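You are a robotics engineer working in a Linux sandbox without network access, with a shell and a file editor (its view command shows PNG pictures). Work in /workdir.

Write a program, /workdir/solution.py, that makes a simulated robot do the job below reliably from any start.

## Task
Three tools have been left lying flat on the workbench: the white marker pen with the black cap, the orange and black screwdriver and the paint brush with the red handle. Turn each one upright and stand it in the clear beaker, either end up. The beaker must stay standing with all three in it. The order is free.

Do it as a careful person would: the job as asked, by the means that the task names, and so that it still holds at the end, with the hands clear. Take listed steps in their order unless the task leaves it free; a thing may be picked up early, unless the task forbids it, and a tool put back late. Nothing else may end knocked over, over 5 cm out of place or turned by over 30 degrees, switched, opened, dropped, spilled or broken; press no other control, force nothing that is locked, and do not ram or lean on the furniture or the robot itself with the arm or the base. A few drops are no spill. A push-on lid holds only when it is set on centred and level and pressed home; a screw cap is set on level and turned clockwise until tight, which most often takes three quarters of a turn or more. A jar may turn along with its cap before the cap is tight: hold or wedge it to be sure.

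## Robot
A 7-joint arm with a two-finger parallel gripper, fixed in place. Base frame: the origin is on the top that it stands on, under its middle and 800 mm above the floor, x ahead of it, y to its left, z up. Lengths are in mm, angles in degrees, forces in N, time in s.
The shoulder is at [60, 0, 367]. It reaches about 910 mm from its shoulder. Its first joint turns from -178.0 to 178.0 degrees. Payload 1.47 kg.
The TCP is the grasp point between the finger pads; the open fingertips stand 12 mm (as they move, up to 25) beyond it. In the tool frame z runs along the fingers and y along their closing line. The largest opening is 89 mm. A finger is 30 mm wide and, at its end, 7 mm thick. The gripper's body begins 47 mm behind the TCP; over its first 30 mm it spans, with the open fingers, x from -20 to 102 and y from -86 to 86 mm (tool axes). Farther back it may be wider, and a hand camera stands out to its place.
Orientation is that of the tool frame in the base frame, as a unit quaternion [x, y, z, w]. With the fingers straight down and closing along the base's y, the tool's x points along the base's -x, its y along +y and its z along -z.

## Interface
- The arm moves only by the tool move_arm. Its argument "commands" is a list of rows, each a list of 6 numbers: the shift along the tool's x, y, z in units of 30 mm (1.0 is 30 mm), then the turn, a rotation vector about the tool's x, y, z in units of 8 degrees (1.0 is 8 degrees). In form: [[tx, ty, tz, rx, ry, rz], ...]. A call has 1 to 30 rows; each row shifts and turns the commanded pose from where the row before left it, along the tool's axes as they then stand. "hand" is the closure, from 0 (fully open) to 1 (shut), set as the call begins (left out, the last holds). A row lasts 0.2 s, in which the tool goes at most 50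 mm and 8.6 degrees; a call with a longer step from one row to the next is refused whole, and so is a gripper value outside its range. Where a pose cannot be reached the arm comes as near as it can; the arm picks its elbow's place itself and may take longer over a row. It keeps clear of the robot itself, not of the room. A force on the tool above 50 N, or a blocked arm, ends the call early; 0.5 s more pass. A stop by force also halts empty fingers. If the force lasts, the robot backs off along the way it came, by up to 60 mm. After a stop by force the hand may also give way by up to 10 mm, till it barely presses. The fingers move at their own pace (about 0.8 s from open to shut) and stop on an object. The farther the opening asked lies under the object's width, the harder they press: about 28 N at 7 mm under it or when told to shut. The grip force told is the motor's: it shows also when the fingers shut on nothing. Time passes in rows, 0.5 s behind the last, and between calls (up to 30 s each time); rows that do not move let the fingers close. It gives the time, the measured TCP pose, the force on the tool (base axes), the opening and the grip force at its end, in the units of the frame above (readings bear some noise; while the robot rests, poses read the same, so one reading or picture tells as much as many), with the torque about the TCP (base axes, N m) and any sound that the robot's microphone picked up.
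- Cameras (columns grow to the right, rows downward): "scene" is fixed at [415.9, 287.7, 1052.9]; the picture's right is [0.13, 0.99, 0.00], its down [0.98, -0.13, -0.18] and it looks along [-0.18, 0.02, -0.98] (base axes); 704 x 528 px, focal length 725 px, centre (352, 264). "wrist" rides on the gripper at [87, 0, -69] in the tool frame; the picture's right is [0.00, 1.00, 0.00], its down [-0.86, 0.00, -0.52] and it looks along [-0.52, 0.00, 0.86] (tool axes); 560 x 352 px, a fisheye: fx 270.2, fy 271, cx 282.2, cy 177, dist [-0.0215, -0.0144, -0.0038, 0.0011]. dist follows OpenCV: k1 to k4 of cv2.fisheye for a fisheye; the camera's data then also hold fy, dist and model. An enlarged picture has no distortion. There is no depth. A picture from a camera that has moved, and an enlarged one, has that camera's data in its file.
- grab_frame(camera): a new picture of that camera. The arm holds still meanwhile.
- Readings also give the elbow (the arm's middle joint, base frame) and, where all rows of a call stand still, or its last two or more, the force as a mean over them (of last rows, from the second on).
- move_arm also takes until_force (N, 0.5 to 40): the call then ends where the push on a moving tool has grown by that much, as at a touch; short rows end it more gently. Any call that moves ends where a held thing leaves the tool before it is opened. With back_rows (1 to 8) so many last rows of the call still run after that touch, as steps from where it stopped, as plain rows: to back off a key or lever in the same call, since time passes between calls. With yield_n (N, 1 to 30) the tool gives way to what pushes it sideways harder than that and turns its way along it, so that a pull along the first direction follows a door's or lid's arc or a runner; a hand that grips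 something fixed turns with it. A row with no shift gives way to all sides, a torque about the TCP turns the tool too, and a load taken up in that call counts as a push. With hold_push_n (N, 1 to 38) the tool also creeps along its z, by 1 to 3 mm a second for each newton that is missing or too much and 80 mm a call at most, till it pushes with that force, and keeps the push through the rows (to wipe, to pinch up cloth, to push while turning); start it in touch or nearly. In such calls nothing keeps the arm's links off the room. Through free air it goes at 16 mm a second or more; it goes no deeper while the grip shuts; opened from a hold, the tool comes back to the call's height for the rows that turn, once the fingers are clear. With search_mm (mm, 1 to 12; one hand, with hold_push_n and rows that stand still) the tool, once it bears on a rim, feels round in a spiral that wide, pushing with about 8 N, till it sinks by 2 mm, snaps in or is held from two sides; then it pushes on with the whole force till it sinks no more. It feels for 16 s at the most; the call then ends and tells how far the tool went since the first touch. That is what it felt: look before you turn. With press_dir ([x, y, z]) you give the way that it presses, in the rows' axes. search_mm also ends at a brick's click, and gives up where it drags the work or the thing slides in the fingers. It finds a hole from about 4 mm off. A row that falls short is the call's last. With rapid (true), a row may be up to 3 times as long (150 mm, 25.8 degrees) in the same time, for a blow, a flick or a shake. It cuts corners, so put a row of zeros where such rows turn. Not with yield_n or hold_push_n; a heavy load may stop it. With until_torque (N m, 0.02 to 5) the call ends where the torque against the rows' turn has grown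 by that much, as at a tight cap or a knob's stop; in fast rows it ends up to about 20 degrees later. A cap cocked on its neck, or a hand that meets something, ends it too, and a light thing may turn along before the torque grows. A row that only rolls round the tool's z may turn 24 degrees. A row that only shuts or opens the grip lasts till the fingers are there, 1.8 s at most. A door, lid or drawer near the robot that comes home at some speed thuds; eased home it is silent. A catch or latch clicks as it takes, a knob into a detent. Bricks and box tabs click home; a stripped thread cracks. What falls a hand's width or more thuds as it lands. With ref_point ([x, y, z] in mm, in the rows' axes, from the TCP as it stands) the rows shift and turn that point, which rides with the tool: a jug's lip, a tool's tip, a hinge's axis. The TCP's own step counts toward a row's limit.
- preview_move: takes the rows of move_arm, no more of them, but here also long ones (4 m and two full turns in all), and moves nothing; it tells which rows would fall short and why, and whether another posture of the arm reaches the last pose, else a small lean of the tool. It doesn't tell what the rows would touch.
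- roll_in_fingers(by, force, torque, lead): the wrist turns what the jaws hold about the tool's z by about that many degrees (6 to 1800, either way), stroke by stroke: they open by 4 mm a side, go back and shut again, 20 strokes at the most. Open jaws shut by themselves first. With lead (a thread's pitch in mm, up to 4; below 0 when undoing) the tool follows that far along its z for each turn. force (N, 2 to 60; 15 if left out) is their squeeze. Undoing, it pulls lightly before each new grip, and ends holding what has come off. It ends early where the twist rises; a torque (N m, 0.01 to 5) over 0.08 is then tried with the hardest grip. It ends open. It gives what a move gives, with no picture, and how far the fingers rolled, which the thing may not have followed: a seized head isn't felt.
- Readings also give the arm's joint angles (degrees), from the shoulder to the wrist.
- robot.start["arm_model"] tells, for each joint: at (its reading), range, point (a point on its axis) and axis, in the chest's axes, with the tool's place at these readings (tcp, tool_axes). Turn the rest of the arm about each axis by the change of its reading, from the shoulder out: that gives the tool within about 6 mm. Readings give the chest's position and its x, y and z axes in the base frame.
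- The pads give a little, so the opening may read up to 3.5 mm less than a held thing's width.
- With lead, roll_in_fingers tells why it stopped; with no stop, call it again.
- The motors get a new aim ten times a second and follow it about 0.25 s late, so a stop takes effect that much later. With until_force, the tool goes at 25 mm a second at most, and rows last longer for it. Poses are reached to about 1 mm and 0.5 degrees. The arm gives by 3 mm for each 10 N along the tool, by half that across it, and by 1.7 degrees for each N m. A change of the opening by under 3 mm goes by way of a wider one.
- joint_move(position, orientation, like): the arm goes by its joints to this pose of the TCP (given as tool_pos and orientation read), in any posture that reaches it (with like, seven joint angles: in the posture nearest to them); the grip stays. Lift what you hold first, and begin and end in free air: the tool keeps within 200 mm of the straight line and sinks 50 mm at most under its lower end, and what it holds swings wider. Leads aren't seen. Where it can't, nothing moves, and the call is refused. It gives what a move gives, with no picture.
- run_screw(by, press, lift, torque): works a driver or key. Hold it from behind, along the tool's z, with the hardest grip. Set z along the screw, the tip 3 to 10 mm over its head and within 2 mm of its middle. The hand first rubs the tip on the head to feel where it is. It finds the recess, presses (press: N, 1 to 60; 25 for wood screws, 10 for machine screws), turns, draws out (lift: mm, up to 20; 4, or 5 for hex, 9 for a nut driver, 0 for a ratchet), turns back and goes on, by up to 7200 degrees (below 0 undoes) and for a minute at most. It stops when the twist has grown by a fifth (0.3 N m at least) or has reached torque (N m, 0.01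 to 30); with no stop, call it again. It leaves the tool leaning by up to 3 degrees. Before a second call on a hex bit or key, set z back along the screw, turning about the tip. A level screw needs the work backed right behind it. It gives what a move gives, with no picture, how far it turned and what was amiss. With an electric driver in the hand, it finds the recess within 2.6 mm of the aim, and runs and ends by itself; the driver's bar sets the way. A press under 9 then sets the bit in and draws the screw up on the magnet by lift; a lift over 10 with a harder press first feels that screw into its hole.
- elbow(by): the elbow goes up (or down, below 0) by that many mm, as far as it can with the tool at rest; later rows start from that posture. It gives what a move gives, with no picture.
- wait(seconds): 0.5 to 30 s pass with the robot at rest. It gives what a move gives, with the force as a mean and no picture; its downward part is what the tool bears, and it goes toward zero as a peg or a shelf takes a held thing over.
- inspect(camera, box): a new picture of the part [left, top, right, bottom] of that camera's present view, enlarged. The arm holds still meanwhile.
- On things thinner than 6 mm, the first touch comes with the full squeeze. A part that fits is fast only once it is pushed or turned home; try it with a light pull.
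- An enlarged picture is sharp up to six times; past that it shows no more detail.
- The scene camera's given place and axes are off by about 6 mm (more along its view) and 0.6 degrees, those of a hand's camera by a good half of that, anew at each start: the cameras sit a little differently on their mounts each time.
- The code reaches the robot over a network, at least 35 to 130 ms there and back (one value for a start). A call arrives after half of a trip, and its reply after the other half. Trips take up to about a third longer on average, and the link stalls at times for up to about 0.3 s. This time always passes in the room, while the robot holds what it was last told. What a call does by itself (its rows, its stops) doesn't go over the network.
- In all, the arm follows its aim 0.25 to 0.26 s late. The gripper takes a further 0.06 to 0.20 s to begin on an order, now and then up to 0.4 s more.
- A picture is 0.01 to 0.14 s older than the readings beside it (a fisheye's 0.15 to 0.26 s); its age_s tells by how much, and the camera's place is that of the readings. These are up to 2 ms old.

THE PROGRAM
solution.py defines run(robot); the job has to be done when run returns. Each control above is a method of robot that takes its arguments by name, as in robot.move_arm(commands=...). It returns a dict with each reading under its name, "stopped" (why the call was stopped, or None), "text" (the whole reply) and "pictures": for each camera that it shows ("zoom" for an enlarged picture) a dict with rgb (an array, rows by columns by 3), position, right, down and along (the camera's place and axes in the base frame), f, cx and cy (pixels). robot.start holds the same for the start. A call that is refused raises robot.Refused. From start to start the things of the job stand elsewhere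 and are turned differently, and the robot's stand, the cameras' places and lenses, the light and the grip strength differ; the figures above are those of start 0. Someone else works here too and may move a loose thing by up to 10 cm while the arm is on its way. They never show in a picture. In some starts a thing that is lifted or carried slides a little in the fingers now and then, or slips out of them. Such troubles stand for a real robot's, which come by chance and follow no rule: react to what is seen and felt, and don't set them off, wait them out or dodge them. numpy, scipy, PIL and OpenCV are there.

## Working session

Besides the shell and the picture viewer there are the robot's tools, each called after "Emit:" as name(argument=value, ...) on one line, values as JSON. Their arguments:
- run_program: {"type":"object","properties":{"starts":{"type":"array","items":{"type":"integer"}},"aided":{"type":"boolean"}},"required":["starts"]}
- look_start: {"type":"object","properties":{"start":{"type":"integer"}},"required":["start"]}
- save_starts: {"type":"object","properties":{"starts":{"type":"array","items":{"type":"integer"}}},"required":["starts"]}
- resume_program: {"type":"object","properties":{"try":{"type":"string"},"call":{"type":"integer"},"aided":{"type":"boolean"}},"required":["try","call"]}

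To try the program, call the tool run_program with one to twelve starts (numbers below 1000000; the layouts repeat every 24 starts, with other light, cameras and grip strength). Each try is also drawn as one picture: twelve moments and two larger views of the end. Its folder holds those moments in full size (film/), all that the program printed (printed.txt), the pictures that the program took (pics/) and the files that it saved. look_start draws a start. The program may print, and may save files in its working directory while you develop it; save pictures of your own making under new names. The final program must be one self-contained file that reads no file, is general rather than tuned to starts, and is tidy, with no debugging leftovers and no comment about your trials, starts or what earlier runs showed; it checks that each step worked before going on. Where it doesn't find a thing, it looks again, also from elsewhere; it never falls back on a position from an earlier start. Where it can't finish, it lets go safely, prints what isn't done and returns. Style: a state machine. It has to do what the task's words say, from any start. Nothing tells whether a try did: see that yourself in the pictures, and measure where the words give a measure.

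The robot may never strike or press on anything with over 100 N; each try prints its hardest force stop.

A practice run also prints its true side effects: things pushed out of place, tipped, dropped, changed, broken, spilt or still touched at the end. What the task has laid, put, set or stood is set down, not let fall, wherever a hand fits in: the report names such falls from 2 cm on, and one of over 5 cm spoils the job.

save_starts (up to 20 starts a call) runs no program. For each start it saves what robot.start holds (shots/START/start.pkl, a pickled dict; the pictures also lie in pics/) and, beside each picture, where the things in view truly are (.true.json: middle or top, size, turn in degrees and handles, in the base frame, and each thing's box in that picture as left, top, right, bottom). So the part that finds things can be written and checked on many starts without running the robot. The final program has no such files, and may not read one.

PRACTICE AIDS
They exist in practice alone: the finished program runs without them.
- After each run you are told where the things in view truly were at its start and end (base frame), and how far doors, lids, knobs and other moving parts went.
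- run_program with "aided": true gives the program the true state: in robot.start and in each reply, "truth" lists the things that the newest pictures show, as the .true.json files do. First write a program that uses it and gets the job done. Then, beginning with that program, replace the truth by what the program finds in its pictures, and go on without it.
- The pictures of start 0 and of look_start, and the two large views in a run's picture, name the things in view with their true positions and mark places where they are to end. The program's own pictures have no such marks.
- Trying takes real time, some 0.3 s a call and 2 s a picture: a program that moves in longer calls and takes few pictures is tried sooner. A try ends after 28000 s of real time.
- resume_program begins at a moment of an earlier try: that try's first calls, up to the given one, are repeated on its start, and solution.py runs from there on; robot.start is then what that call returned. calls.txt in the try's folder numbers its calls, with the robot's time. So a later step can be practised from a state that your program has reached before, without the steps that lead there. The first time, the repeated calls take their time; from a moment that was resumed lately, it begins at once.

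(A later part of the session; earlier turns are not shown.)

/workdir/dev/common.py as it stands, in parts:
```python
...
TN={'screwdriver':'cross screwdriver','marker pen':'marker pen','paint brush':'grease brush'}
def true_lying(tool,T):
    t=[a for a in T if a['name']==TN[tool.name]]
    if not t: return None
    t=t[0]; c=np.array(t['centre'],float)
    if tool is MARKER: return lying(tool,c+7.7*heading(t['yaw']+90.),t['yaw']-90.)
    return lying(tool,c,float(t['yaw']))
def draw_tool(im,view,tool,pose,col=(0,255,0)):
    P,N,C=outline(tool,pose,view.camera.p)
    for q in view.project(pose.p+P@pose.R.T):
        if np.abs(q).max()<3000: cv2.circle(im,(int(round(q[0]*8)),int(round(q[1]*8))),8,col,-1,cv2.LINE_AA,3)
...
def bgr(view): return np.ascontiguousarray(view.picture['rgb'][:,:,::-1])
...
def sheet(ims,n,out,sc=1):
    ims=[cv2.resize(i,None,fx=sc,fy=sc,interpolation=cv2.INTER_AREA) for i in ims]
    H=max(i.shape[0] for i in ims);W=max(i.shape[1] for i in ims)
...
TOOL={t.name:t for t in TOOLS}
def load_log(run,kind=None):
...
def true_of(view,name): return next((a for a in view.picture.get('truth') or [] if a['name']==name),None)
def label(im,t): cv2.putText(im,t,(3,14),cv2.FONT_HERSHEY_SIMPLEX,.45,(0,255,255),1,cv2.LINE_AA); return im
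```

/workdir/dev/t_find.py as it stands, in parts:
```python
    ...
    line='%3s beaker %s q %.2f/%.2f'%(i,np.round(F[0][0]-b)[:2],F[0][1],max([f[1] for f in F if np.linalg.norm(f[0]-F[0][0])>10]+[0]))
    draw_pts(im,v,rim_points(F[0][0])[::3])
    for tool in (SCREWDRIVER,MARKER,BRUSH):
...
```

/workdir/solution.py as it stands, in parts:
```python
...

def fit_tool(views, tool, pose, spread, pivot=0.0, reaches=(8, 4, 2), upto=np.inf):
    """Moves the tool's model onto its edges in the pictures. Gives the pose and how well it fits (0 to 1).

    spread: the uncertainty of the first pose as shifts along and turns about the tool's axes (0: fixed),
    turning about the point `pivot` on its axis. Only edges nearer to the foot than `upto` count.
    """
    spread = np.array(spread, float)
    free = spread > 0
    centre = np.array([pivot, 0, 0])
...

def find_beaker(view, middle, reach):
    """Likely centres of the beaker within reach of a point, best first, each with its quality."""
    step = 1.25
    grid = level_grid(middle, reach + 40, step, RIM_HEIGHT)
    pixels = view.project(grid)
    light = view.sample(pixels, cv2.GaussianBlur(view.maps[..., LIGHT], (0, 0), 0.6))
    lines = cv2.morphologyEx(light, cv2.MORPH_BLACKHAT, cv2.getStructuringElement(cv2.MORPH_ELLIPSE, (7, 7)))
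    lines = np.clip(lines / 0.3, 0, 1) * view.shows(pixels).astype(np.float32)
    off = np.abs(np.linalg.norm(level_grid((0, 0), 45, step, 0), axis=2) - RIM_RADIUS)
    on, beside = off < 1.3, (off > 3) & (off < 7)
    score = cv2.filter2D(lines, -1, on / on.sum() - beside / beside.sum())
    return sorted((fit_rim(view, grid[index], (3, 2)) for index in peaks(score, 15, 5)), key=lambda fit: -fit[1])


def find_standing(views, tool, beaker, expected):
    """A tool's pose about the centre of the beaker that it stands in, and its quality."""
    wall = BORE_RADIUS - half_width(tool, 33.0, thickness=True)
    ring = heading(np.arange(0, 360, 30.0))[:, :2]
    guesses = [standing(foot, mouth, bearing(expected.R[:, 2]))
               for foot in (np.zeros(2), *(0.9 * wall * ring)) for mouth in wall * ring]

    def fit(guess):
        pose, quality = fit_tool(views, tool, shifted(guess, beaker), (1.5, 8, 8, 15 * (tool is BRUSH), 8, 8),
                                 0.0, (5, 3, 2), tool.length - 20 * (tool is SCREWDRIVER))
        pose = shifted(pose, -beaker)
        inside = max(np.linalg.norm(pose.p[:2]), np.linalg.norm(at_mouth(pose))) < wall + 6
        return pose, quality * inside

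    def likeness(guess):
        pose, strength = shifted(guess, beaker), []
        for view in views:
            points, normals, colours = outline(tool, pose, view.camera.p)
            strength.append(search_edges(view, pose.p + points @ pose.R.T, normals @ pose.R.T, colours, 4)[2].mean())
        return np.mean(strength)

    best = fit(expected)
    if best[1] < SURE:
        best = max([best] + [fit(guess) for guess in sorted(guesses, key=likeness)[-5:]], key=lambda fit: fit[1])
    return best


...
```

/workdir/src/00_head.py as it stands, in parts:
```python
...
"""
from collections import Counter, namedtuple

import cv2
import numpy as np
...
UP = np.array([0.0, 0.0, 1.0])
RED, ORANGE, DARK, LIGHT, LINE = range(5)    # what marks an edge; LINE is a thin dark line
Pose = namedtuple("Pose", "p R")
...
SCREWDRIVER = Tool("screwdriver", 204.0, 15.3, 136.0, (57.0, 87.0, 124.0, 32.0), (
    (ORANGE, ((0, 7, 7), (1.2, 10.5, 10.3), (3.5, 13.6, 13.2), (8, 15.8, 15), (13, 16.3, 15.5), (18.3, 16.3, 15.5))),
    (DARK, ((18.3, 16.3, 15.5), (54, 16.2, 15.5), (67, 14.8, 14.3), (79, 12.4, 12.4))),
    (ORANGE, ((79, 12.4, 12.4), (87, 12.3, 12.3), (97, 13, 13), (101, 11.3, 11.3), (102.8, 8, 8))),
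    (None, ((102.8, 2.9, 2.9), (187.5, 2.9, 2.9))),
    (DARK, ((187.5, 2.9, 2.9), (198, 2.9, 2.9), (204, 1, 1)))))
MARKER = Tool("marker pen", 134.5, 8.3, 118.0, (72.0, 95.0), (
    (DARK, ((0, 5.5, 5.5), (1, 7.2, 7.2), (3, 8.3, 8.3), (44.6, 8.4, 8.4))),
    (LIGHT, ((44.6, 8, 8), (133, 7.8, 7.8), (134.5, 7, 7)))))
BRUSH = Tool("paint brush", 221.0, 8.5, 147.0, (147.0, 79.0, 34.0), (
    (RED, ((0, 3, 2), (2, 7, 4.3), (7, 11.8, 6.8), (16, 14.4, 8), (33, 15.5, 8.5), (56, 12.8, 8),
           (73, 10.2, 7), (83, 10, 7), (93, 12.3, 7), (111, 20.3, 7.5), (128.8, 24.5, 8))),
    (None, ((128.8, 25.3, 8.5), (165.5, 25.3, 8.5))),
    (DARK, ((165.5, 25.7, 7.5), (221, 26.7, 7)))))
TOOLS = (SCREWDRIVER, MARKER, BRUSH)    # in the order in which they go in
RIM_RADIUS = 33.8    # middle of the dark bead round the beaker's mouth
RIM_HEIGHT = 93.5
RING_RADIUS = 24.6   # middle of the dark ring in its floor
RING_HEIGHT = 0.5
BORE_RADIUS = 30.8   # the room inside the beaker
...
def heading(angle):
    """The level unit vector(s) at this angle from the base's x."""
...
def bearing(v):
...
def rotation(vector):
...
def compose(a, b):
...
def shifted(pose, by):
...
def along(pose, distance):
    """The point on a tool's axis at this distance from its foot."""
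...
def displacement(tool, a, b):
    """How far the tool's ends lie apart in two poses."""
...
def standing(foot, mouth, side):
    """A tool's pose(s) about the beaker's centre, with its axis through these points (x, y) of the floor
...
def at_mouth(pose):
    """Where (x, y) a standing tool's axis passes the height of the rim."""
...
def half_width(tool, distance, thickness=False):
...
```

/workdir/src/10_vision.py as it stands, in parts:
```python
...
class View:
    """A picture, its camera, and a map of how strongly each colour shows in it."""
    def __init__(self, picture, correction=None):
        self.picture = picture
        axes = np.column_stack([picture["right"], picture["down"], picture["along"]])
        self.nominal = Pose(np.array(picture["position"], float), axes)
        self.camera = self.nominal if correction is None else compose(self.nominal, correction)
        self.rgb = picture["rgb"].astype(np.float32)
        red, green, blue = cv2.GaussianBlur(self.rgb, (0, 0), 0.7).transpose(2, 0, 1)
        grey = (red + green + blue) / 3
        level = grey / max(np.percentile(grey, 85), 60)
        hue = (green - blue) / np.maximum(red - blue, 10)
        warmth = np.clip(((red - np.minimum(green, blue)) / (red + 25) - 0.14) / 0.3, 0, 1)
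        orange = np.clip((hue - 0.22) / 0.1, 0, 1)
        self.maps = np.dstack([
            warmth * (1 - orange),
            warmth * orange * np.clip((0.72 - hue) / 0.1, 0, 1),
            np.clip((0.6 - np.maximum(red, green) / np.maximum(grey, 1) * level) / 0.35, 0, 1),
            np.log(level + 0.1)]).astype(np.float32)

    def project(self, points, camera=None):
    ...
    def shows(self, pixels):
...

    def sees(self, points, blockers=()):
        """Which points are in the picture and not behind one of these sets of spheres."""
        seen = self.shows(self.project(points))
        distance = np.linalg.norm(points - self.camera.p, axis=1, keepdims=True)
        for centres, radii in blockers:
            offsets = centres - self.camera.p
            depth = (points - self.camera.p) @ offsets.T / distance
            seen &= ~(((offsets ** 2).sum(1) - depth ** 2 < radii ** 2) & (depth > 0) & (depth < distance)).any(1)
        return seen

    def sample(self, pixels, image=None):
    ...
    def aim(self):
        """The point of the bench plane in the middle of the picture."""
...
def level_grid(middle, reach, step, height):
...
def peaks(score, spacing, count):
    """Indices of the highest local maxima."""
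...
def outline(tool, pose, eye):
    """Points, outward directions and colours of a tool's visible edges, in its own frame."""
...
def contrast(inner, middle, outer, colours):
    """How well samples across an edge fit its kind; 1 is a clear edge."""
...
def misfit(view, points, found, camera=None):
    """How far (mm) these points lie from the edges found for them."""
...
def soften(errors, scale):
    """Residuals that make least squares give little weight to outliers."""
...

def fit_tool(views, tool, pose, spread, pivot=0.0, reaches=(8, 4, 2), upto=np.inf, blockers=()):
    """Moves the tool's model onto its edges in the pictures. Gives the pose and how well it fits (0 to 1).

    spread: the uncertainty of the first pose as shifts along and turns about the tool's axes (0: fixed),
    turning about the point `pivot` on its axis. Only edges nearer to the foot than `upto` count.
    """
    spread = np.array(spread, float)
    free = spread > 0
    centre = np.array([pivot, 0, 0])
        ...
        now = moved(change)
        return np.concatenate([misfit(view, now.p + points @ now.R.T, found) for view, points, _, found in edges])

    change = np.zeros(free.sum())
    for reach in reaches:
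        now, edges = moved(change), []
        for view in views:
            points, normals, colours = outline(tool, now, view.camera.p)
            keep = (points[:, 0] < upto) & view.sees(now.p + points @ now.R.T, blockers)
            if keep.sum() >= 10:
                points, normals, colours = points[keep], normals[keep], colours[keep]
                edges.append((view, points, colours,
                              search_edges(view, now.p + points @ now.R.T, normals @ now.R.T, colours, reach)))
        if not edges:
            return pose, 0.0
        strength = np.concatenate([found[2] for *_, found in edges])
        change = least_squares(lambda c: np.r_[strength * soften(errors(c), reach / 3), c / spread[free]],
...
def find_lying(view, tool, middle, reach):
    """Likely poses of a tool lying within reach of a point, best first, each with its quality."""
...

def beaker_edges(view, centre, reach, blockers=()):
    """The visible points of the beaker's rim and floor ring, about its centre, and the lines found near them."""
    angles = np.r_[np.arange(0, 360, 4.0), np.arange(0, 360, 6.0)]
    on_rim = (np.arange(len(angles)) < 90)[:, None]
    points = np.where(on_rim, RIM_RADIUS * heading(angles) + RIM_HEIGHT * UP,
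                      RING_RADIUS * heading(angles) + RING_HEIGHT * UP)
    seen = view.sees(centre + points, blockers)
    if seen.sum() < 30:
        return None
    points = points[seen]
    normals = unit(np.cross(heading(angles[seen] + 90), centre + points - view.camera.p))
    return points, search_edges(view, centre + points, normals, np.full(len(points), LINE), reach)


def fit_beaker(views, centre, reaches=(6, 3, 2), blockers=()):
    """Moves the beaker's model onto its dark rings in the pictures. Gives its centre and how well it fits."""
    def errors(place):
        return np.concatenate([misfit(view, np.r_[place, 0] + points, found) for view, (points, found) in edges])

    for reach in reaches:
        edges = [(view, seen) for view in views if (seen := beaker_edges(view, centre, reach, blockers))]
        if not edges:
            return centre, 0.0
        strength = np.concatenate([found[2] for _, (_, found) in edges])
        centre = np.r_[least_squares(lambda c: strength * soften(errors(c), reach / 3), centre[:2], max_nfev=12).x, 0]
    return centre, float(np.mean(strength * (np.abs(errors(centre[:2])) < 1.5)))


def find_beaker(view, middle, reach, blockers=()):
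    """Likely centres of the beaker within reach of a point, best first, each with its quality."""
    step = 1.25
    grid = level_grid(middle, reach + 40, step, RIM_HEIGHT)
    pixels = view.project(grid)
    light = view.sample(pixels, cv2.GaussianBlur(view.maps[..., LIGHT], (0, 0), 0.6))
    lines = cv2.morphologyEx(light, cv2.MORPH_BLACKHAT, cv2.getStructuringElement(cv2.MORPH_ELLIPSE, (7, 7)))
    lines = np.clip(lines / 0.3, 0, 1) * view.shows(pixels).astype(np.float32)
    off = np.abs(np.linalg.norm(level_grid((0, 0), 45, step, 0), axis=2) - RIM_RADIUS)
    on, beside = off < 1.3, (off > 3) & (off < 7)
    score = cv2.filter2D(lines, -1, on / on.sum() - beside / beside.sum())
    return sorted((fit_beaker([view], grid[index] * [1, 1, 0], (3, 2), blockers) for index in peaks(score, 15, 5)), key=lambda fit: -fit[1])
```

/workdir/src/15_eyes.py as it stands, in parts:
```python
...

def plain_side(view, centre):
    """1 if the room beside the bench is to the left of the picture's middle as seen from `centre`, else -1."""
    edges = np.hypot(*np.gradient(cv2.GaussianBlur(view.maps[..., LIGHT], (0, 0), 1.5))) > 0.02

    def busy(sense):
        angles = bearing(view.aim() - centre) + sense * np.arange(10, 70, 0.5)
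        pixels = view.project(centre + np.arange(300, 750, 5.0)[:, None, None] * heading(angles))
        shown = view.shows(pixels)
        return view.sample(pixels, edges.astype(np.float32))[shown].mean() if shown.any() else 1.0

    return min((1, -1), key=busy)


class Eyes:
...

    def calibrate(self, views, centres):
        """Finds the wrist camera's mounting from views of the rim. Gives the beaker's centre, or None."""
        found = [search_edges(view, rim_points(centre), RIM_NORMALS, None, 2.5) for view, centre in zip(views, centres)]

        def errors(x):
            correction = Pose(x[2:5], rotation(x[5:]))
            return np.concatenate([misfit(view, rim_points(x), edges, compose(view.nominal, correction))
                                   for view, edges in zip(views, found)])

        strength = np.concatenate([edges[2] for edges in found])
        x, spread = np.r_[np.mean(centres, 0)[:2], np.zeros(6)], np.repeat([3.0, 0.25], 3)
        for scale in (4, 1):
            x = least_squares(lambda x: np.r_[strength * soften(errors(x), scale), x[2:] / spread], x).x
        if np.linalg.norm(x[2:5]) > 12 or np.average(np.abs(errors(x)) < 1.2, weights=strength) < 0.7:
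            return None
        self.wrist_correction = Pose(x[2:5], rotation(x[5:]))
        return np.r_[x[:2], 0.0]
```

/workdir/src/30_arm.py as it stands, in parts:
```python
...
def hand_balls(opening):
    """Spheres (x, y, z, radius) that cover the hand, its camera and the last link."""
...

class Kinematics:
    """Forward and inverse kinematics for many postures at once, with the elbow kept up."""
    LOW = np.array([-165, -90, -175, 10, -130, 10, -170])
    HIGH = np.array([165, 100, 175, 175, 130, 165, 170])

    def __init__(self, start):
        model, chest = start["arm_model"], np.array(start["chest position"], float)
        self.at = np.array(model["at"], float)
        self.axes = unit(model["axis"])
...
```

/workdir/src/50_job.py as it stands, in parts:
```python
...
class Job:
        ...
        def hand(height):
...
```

View /workdir/dev/t.png

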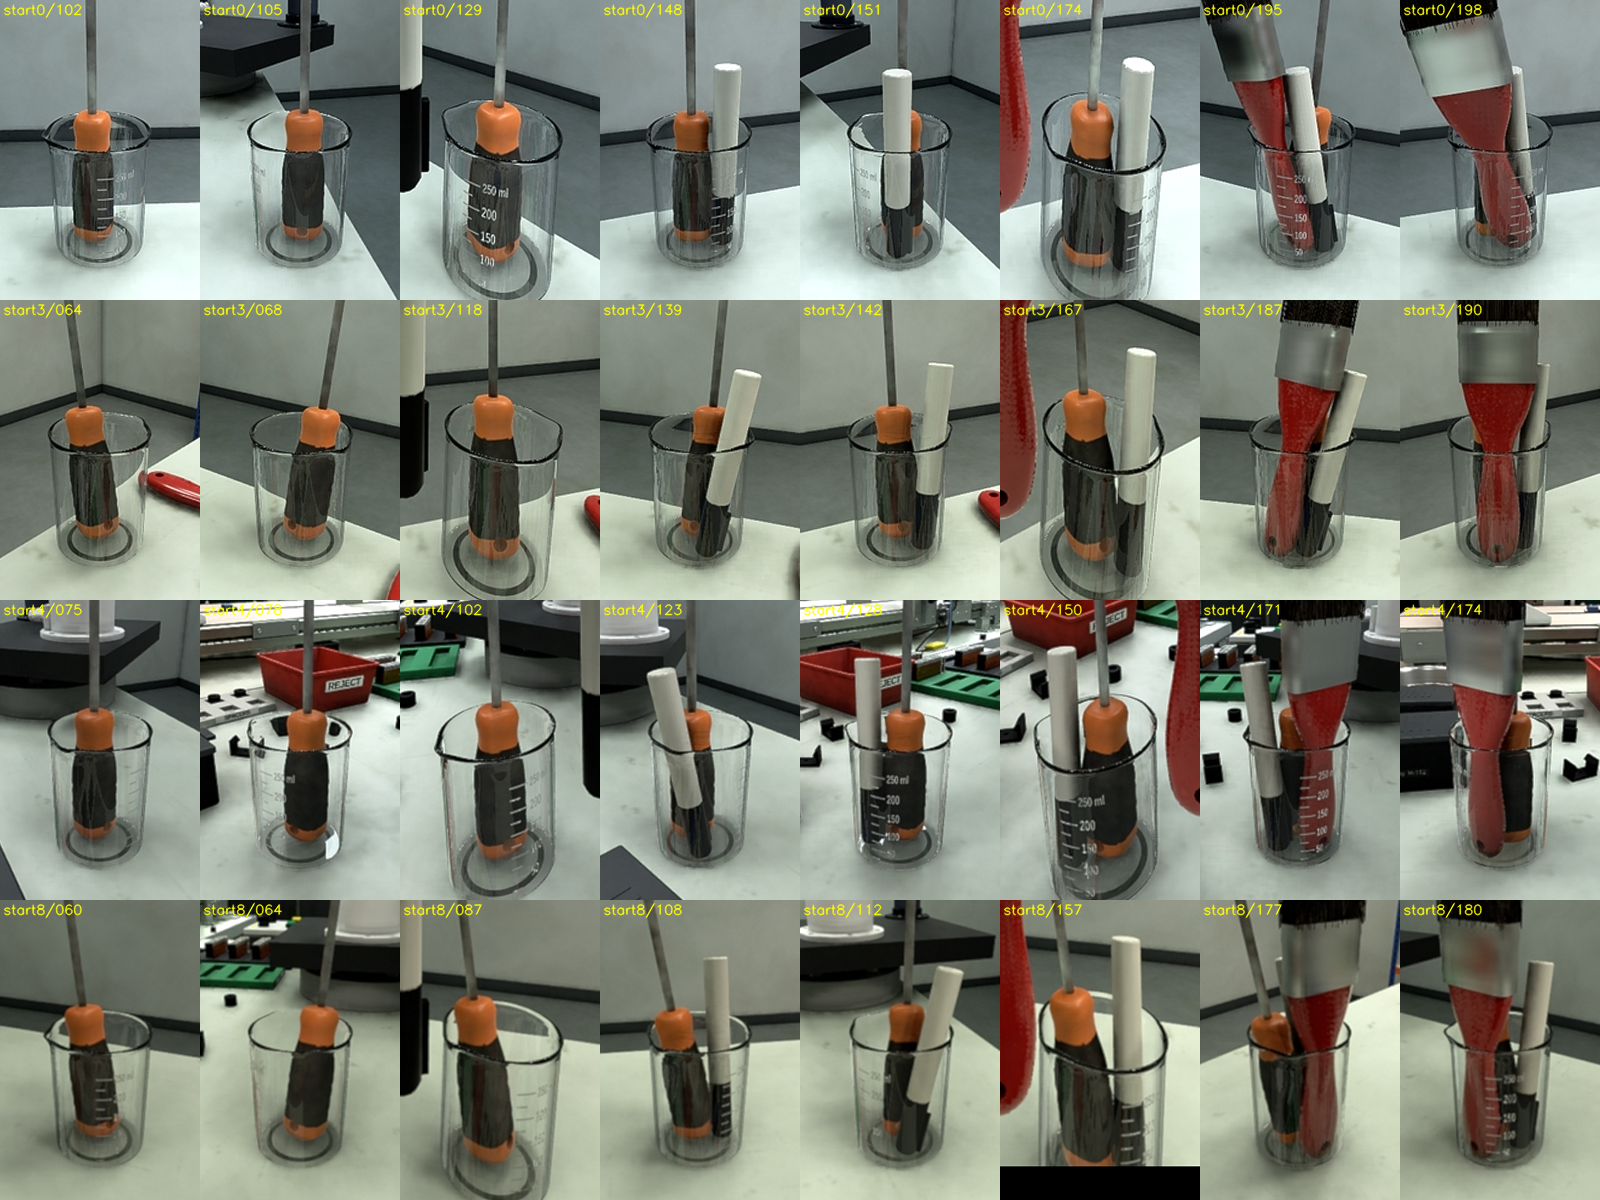

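```bash
cd /workdir; python - <<'E'
p='src/10_vision.py'; s=open(p).read()
def rep(a,b,n=1):
    global s
    assert s.count(a)>=1,a
    s=s.replace(a,b)
rep('''        self.rgb = picture["rgb"].astype(np.float32)
''','''        self.blockers = []    # sets of spheres (centres, radii) that hide what is behind them
        self.rgb = picture["rgb"].astype(np.float32)
''')
rep('''    def sees(self, points, blockers=()):
        """Which points are in the picture and not behind one of these sets of spheres."""
''','''    def behind(self, blockers):
        """The same view, with more things in the way."""
        view = copy(self)
        view.blockers = self.blockers + list(blockers)
        return view

    def sees(self, points):
        """Which points are in the picture and not hidden."""
''')
rep('for centres, radii in blockers:','for centres, radii in self.blockers:')
rep(', upto=np.inf, blockers=()):',', upto=np.inf):')
rep('view.sees(now.p + points @ now.R.T, blockers)','view.sees(now.p + points @ now.R.T)')
rep('def beaker_edges(view, centre, reach, blockers=()):','def beaker_edges(view, centre, reach):')
rep('view.sees(centre + points, blockers)','view.sees(centre + points)')
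rep('def fit_beaker(views, centre, reaches=(6, 3, 2), blockers=()):','def fit_beaker(views, centre, reaches=(6, 3, 2)):')
rep('beaker_edges(view, centre, reach, blockers))','beaker_edges(view, centre, reach))')
a=s.index('def find_beaker(')
s=s[:a]+'''def find_beaker(view, middle, reach):
    """Likely centres of the beaker within reach of a point, best first, each with its quality."""
    step = 1.25
    light = cv2.GaussianBlur(view.maps[..., LIGHT], (0, 0), 0.6)
    radius = np.linalg.norm(level_grid((0, 0), 45, step, 0), axis=2)
    score = 0
    for ring, height, weight in ((RIM_RADIUS, RIM_HEIGHT, 0.65), (RING_RADIUS, RING_HEIGHT, 0.35)):
        grid = level_grid(middle, reach + 40, step, height)
        pixels = view.project(grid)
        lines = cv2.morphologyEx(view.sample(pixels, light), cv2.MORPH_BLACKHAT,
                                 cv2.getStructuringElement(cv2.MORPH_ELLIPSE, (7, 7)))
        lines = np.clip(lines / 0.3, 0, 1) * view.shows(pixels).astype(np.float32)
        off = np.abs(radius - ring)
        on, beside = off < 1.3, (off > 3) & (off < 7)
        score += weight * cv2.filter2D(lines, -1, on / on.sum() - beside / beside.sum())
    fits = [fit_beaker([view], grid[index] * [1, 1, 0], (3, 2)) for index in peaks(score, 15, 5)]
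    return sorted(fits, key=lambda fit: -fit[1])


def likeness(views, tool, typical, poses, depth):
    """For many poses near a typical one: how well the tool's outline shows, probing `depth` to each side of it."""
    scores = []
    for view in views:
        points, normals, colours = outline(tool, typical, view.camera.p)
        keep = view.sees(typical.p + points @ typical.R.T)
        points, normals, colours = points[keep], normals[keep], colours[keep]
        inner, outer = (view.sample(view.project(poses.p[:, None] + probes @ poses.R.transpose(0, 2, 1)))
                        [:, np.arange(len(points)), colours]
                        for probes in (points - depth * normals, points + depth * normals))
        scores.append(np.clip(contrast(inner, inner, outer, colours) * np.where(colours == LIGHT, 0.4, 1), -0.3, 1))
    return np.hstack(scores).mean(1)


def find_held(view, tool, pose, grip):
    """The pose and quality of a tool that is pinched at `grip`, where it may have slid or swung since `pose`."""
    def fit(guess):
        return fit_tool([view], tool, guess, (8, 0.7, 2, 0, 6, 1), grip, (10, 5, 3, 2), grip - 12)

    best = fit(pose)
    if best[1] < 0.75:
        pivot = np.array([grip, 0, 0])
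        for swing in (-36, -24, -12, 0, 12, 24):
            for slide in (-15, 0, 15):
                R = rotation([0, swing, 0])
                trial = fit(compose(pose, Pose(pivot - R @ (pivot + [slide, 0, 0]), R)))
                if trial[1] > best[1] + 0.05:
                    best = trial
    return best


def find_standing(views, tool, beaker, expected):
    """A tool's pose about the centre of the beaker that it stands in, and its quality."""
    random = np.random.default_rng(0)
    side = bearing(expected.R[:, 2])
    wall = BORE_RADIUS + 2 - half_width(tool, np.array([8.0, RIM_HEIGHT - 10]), thickness=True)
    known = np.r_[expected.p[:2], at_mouth(expected)]
    upright = shifted(standing(np.zeros(2), np.zeros(2), side), beaker)
    lines = np.vstack([random.uniform(-1, 1, (3000, 4)) * np.repeat(wall, 2), random.normal(known, 3, (300, 4))])
    for depth, scatter in ((3.5, 2.5), (2.5, 1.5), (1.5, 0.8), (1.5, 0)):
        lines = lines[(np.linalg.norm(lines.reshape(-1, 2, 2), axis=2) < wall).all(1)]
        poses = shifted(standing(lines[:, :2], lines[:, 2:], side), beaker)
        score = likeness(views, tool, upright, poses, depth) - np.linalg.norm(lines - known, axis=1) / 400
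        best = lines[np.argsort(-score)[:40]]
        lines = np.vstack([best, random.normal(np.repeat(best, 20, 0), scatter)])
    guess = shifted(standing(best[0, :2], best[0, 2:], side), beaker)
    pose, quality = fit_tool(views, tool, guess, (1.5, 2, 2, 25 * (tool is BRUSH), 2, 2), 50.0, (3, 2), 170)
    return shifted(pose, -beaker), quality


'''
open(p,'w').write(s)

p='src/00_head.py'; s=open(p).read()
rep('from collections import Counter, namedtuple\n','from collections import Counter, namedtuple\nfrom copy import copy\n')
open(p,'w').write(s)

p='src/15_eyes.py'; s=open(p).read()
s=s[s.index('def plain_side'):]
a=s.index('    def calibrate(')
s=s[:a]+'''    def calibrate(self, views, centres):
        """Finds the wrist camera's mounting from views of the beaker. Gives the beaker's centre, or None."""
        def mounting(x):
            return Pose(x[2:5], rotation(x[5:]))

        def errors(x):
            return np.concatenate([misfit(view, np.r_[x[:2], 0] + points, found, compose(view.nominal, mounting(x)))
                                   for view, (points, found) in zip(views, edges)])

        x, spread = np.r_[np.mean(centres, 0)[:2], np.zeros(6)], np.array([3, 3, 5, 0.25, 0.25, 0.25])
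        for reach, scale in ((3, 4), (3, 1), (2, 0.6)):
            edges = [beaker_edges(view, centre, reach) for view, centre in zip(views, centres)]
            if None in edges:
                return None
            weight = np.concatenate([found[2] for _, found in edges]) ** 2
            x = least_squares(lambda x: np.r_[weight * soften(errors(x), scale), x[2:] / spread], x).x
            centres = [np.r_[x[:2], 0]] * len(views)
            for view in views:
                view.camera = compose(view.nominal, mounting(x))
        if np.abs(x[2:] / spread).max() > 4.5 or np.average(np.abs(errors(x)) < 1, weights=weight) < 0.7:
            return None
        self.wrist_correction = mounting(x)
        return centres[0]


'''
open(p,'w').write(s)

p='src/30_arm.py'; s=open(p).read()
rep('''class Kinematics:''','''def hand_in_view(hand, opening):
    """The spheres (centres, radii) of the gripper that the wrist camera has before it."""
    balls = hand_balls(opening)
    balls = balls[(balls[:, 2] > -70) & (balls[:, 0] < 20)]
    return hand.p + balls[:, :3] @ hand.R.T, balls[:, 3]


class Kinematics:''')
open(p,'w').write(s)
E
sed -i 's/draw_pts(im,v,rim_points(F\[0\]\[0\])\[::3\])/draw_pts(im,v,F[0][0]+beaker_edges(v,F[0][0],2)[0][::3])/' dev/t_find.py
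python dev/t_find.py scene 0 1 2 3 4 5 6 7 8 9 10 11
cat > dev/t_stand.py <<'E'
exec(open('/workdir/dev/common.py').read())
C=pickle.load(open('dev/corr.pkl','rb'))
ims=[]
for run in sys.argv[1:]:
  for e in load_log(run,'standing'):
    vs=e['views']; tool=TOOL[e['tool']]
    if run in C:
        c=C[run]
        for v in vs: v.camera=compose(v.nominal,Pose(c[:3],rotation(c[3:])))
    b,bq=fit_beaker(vs,e['beaker']); t0=time.time()
    pose,q=find_standing(vs,tool,b,Pose(*e['prior'])); dt=time.time()-t0
    t=true_of(vs[-1],TN[tool.name]); tb=true_of(vs[-1],'lab beaker')
    cc=along(shifted(pose,b),{MARKER:75.5,SCREWDRIVER:104,BRUSH:114}[tool])
    print(vs[0].file[5:15],vs[0].file[-13:-9],len(vs),'%-12s'%tool.name,'q %.2f'%q,'bq %.2f'%bq,tb and b[:2]-tb['centre'][:2]-2*heading(float(tb['yaw']))[:2],'err',t and cc-t['centre'],'foot',pose.p,'mouth',at_mouth(pose),'%.1fs'%dt)
    for v in vs:
      im=bgr(v); draw_tool(im,v,tool,shifted(pose,b))
      c=v.project(b+80*UP); r=105*v.picture['f']/np.linalg.norm(v.camera.p-b-80*UP)
      k=120/r; M=np.array([[k,0,70-k*c[0]],[0,k,120-k*c[1]]])
      im=cv2.warpAffine(im,M,(140,240),flags=cv2.INTER_CUBIC)
      ims.append(label(np.ascontiguousarray(im[::-1,::-1]),v.file[14:15]+v.file[-13:-9]+' %.2f'%q))
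sheet(ims,12,'dev/t.png')
E
python dev/t_stand.py runs/008_start{0,3,4,8}
```

```text
  0 beaker [7. 0.] q 0.81/0.22 | screwd [ 6. -1.]    1 q 0.91/0.39 | marker [ 7. -2.]    0 q 0.84/0.46 | paint  [3. 1.]    1 q 0.97/0.25 4.2s
  1 beaker [-2.  8.] q 0.61/0.20 | screwd [-3.  5.]    1 q 0.80/0.45 | marker [-0.  4.]    2 q 0.71/0.48 | paint  [-2. 10.]    0 q 0.93/0.21 4.0s
  2 beaker [-4.  8.] q 0.63/0.21 | screwd [-5.  8.]    2 q 0.85/0.45 | marker [-4.  2.]    0 q 0.75/0.45 | paint  [-4. -3.]    1 q 0.95/0.34 4.0s
  3 beaker [-16.   3.] q 0.48/0.19 | screwd [-23.   3.]    2 q 0.76/0.47 | marker [-13.  -0.]    0 q 0.84/0.47 | paint  [-13.   4.]    1 q 0.94/0.19 4.1s
  4 beaker [13.  4.] q 0.68/0.22 | screwd [14.  2.]    1 q 0.89/0.51 | marker [9. 3.]    1 q 0.72/0.53 | paint  [13. -0.]    1 q 1.00/0.10 4.0s
  5 beaker [-1. 10.] q 0.69/0.21 | screwd [1. 8.]    0 q 0.90/0.43 | marker [2. 9.]    0 q 0.75/0.67 | paint  [-3. 14.]    1 q 0.65/0.21 4.1s
  6 beaker [-2. -5.] q 0.72/0.22 | screwd [-3. -3.]    0 q 0.81/0.44 | marker [-3. -6.]    1 q 0.83/0.55 | paint  [ 1. -4.]    0 q 1.00/0.00 4.0s
  7 beaker [-6. -1.] q 0.57/0.21 | screwd [-3.  1.]    1 q 0.80/0.45 | marker [-2. -1.]    0 q 0.71/0.54 | paint  [-4. -2.]    0 q 0.97/0.20 4.1s
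  8 beaker [5. 5.] q 0.73/0.26 | screwd [3. 7.]    1 q 0.89/0.52 | marker [5. 2.]    0 q 0.88/0.68 | paint  [ 6. -0.]    0 q 0.99/0.14 4.1s
  9 beaker [-7. -4.] q 0.68/0.19 | screwd [-2. -3.]    1 q 0.83/0.36 | marker [ -83. -323.]   11 q 0.65/0.57 | paint  [-4. -5.]    0 q 0.97/0.12 4.1s
 10 beaker [8. 5.] q 0.55/0.24 | screwd [6. 9.]    1 q 0.81/0.40 | marker [8. 7.]    1 q 0.77/0.50 | paint  [10.  7.]    1 q 0.92/0.00 4.0s
 11 beaker [-0.  7.] q 0.61/0.21 | screwd [-0.  7.]    1 q 0.83/0.42 | marker [0. 3.]    1 q 0.84/0.60 | paint  [-1.  6.]    1 q 0.97/0.00 4.0s
008_start0 /102 2 screwdriver  q 0.83 bq 0.49 [-1.89 -0.93] err [-4.67 -2.73  1.22] foot [-5.55 -0.02  2.22] mouth [-5.7   0.38] 0.2s
008_start0 /129 1 screwdriver  q 0.81 bq 0.56 [-1.75 -0.61] err [ 0.98 -4.44  3.43] foot [-2.48 -1.29  4.46] mouth [-0.54 -1.55] 0.1s
008_start0 /148 2 screwdriver  q 0.60 bq 0.41 [-1.02 -1.11] err [-4.69 -3.19  1.33] foot [-4.45  0.46  2.35] mouth [-6.35  0.19] 0.2s
008_start0 /148 2 marker pen   q 0.68 bq 0.41 [-1.02 -1.11] err [-0.14 -0.2   0.32] foot [17.14  3.61  3.82] mouth [18.08  4.24] 0.1s
008_start0 /174 1 screwdriver  q 0.73 bq 0.49 [-1.33 -1.34] err [-3.98 -5.85  2.31] foot [-4.1  -0.59  3.33] mouth [-5.39 -2.05] 0.1s
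008_start0 /174 1 marker pen   q 0.64 bq 0.49 [-1.33 -1.34] err [-0.52  0.09  0.34] foot [17.69  3.73  3.84] mouth [17.9   4.84] 0.1s
008_start0 /195 2 screwdriver  q 0.21 bq 0.22 [-1.22 -2.21] err [-0.61 -4.01  1.55] foot [-6.12  1.58  3.32] mouth [-9.8  11.94] 0.2s
008_start0 /195 2 marker pen   q 0.64 bq 0.22 [-1.22 -2.21] err [-0.51  1.03 -0.72] foot [17.88 12.58  4.71] mouth [12.98 -0.64] 0.1s
008_start0 /195 2 paint brush  q 0.70 bq 0.22 [-1.22 -2.21] err [-1.46 -0.17 -0.49] foot [16.91 -4.52  5.97] mouth [  2.58 -21.31] 0.2s
008_start3 /064 2 screwdriver  q 0.86 bq 0.51 [-0.19  0.2 ] err [-1.61  1.46  0.34] foot [-0.61  1.17  3.96] mouth [-9.49 14.47] 0.1s
008_start3 /118 1 screwdriver  q 0.91 bq 0.57 [-0.3  -0.18] err [-1.54 -0.97  1.01] foot [-0.    1.29  4.37] mouth [-9.19 12.61] 0.1s
008_start3 /139 2 screwdriver  q 0.66 bq 0.34 [ 0.85 -0.12] err [-2.13 -0.64  0.94] foot [-0.91  2.3   4.21] mouth [-9.99 13.04] 0.1s
008_start3 /139 2 marker pen   q 0.69 bq 0.34 [ 0.85 -0.12] err [ 0.64 -2.14  1.22] foot [21.22 -6.79  6.22] mouth [21.45 10.84] 0.1s
008_start3 /167 1 screwdriver  q 0.86 bq 0.51 [ 0.36 -0.63] err [-2.8  -3.73  2.36] foot [-0.49  1.    5.55] mouth [-9.95 10.47] 0.1s
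008_start3 /167 1 marker pen   q 0.73 bq 0.51 [ 0.36 -0.63] err [ 0.88 -1.66  0.69] foot [21.84 -7.29  6.  ] mouth [22.19 12.22] 0.1s
008_start3 /187 2 screwdriver  q 0.15 bq 0.26 [ 0.44 -0.81] err [  2.55 -13.29   0.69] foot [0.12 0.39 2.98] mouth [-6.33  2.4 ] 0.1s
008_start3 /187 2 marker pen   q 0.62 bq 0.26 [ 0.44 -0.81] err [ 0.08  0.74 -1.52] foot [19.33 -3.81  3.82] mouth [20.47 16.33] 0.1s
008_start3 /187 2 paint brush  q 0.80 bq 0.26 [ 0.44 -0.81] err [-0.48 -0.79  0.13] foot [  5.58 -23.87   1.36] mouth [-0.15 -2.19] 0.2s
008_start4 /075 2 screwdriver  q 0.85 bq 0.51 [-0.88  0.41] err [ 3.36 -0.81  1.54] foot [-5.08  4.48  2.54] mouth [-5.28  3.94] 0.1s
008_start4 /102 1 screwdriver  q 0.82 bq 0.63 [-0.76  0.55] err [ 4.28 -1.13  0.92] foot [-5.35  4.84  1.93] mouth [-4.61  3.56] 0.1s
008_start4 /123 2 screwdriver  q 0.63 bq 0.45 [-1.03 -0.1 ] err [ 3.65 -1.85  1.07] foot [-6.31  4.11  2.07] mouth [-5.98  4.32] 0.1s
008_start4 /123 2 marker pen   q 0.74 bq 0.45 [-1.03 -0.1 ] err [0.25 0.6  0.93] foot [  3.04 -19.98   5.63] mouth [-12.78 -20.24] 0.1s
008_start4 /150 1 screwdriver  q 0.71 bq 0.53 [0.13 0.31] err [ 7.68 -1.52  2.75] foot [-5.48  4.78  3.78] mouth [-3.4   4.34] 0.1s
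008_start4 /150 1 marker pen   q 0.77 bq 0.53 [0.13 0.31] err [3.1  1.57 2.15] foot [  2.15 -19.74   6.43] mouth [-10.43 -19.63] 0.1s
008_start4 /171 2 screwdriver  q 0.37 bq 0.22 [-0.56  1.03] err [ 4.34 -1.09  1.2 ] foot [-7.25  4.25  2.21] mouth [-5.9   4.01] 0.2s
008_start4 /171 2 marker pen   q 0.48 bq 0.22 [-0.56  1.03] err [-2.35  1.31 -0.77] foot [  0.83 -20.34   4.08] mouth [-16.34 -19.47] 0.1s
008_start4 /171 2 paint brush  q 0.67 bq 0.22 [-0.56  1.03] err [-1.41  0.97 -0.2 ] foot [17.49  1.49 -0.19] mouth [18.35  1.12] 0.2s
008_start8 /060 2 screwdriver  q 0.88 bq 0.47 [-2.72 -0.36] err [-2.63  1.15  0.68] foot [-1.45  2.99  3.85] mouth [-12.85  10.27] 0.2s
008_start8 /087 1 screwdriver  q 0.91 bq 0.50 [-2.12 -0.83] err [-3.82 -2.02  0.89] foot [-1.2   2.91  4.16] mouth [-14.35   7.89] 0.1s
008_start8 /108 2 screwdriver  q 0.68 bq 0.34 [-0.93 -0.11] err [-3.07  1.07 -0.2 ] foot [-1.7   3.7   3.15] mouth [-14.93  10.1 ] 0.2s
008_start8 /108 2 marker pen   q 0.69 bq 0.34 [-0.93 -0.11] err [-0.46 -0.48  0.65] foot [17.76 -3.01  5.75] mouth [16.7  15.31] 0.1s
008_start8 /157 1 screwdriver  q 0.79 bq 0.36 [-0.93 -0.48] err [-3.64 -0.56 -0.12] foot [-2.04  1.96  3.3 ] mouth [-15.47   8.78] 0.1s
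008_start8 /157 1 marker pen   q 0.72 bq 0.36 [-0.93 -0.48] err [-1.36 -2.34 -0.35] foot [17.5   1.5   3.76] mouth [15.67 12.81] 0.1s
008_start8 /177 2 screwdriver  q 0.40 bq 0.25 [-0.67  0.44] err [-2.57  0.33 -0.8 ] foot [-0.96  2.55  2.69] mouth [-14.73   9.76] 0.2s
008_start8 /177 2 marker pen   q 0.47 bq 0.25 [-0.67  0.44] err [ 1.15 -1.2  -2.14] foot [11.38 20.32  2.12] mouth [19.74 10.35] 0.1s
008_start8 /177 2 paint brush  q 0.66 bq 0.25 [-0.67  0.44] err [-1.25  1.61 -0.26] foot [ -1.7  -18.73  -0.24] mouth [ -2.91 -19.8 ] 0.2s
```

View /workdir/dev/t.png

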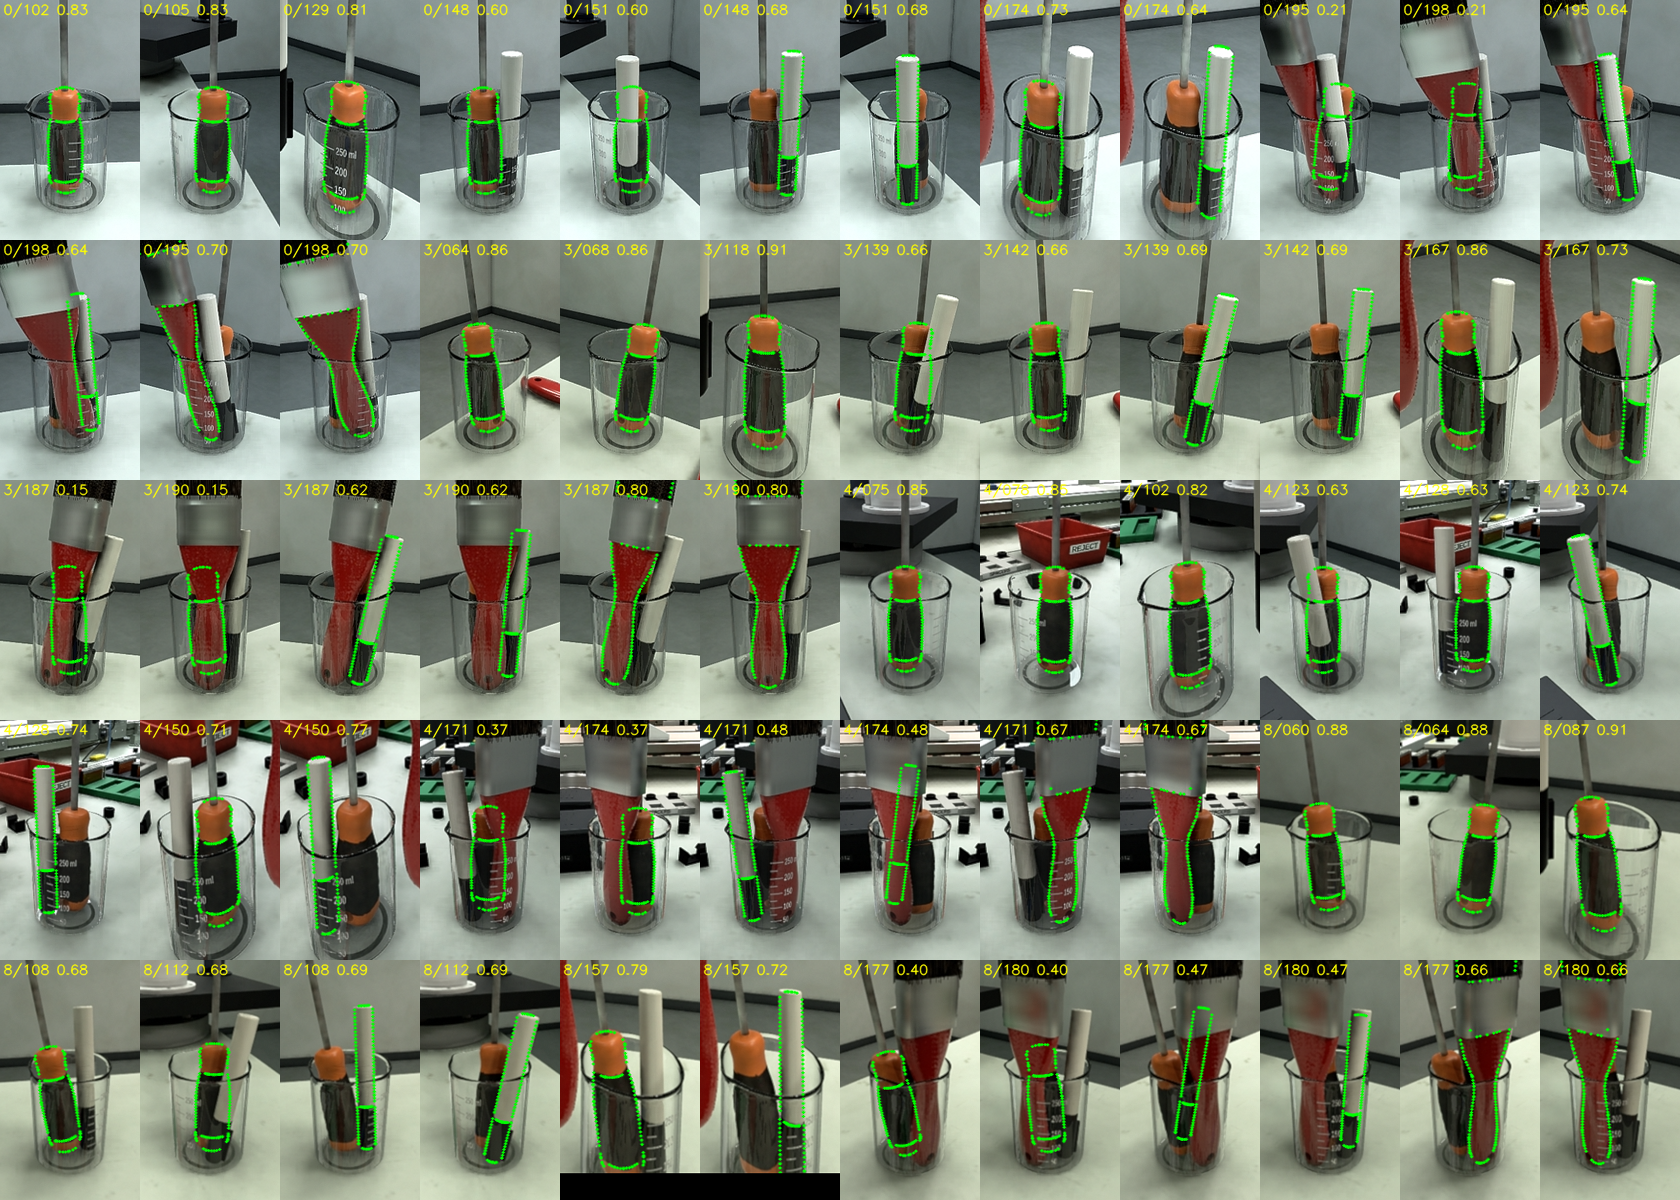

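```bash
cd /workdir; cat > dev/t_cand.py <<'E'
exec(open('/workdir/dev/common.py').read())
ims=[]; tool=TOOLS[int(sys.argv[1])]
for i in sys.argv[2:]:
    s=pickle.load(open(f'shots/{i}/start.pkl','rb')); T=json.load(open(f'shots/{i}/pics/000_scene.true.json'))['things']
    v=View(s['pictures']['scene']); tr=true_lying(tool,T); F=find_lying(v,tool,v.aim(),450)
    good=[f for f in F if displacement(tool,f[0],tr)<30][:1] or [(tr,-1)]; bad=[f for f in F if displacement(tool,f[0],tr)>=30][:3]
    print(i,'%.2f'%good[0][1],['%.2f'%f[1] for f in bad])
    for pose,q in (good+bad+good*3)[:4]:
        S,Y=np.meshgrid(np.arange(-20,tool.length+20,1/2.),np.arange(-22,22,1/2.))
        im=v.sample(v.project(pose.p+S[...,None]*pose.R[:,0]+Y[...,None]*pose.R[:,1]),v.rgb)[:,:,::-1].astype(np.uint8).copy()
        ims.append(label(im,'%s %.2f'%(i,q)))
sheet(ims,4,'dev/t.png')
E
python dev/t_cand.py 1 0 1 2 3 4 5 6 7 8 9 10 11
```

```text
0 0.84 ['0.46', '0.44', '0.43']
1 0.71 ['0.48', '0.48', '0.47']
2 0.75 ['0.45', '0.45', '0.44']
3 0.84 ['0.47', '0.46', '0.46']
4 0.72 ['0.53', '0.53', '0.52']
5 0.75 ['0.67', '0.51', '0.51']
6 0.83 ['0.55', '0.55', '0.47']
7 0.71 ['0.54', '0.48', '0.45']
8 0.88 ['0.68', '0.46', '0.46']
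9 -1.00 ['0.65', '0.65', '0.57']
10 0.77 ['0.50', '0.49', '0.49']
11 0.84 ['0.60', '0.58', '0.50']
```

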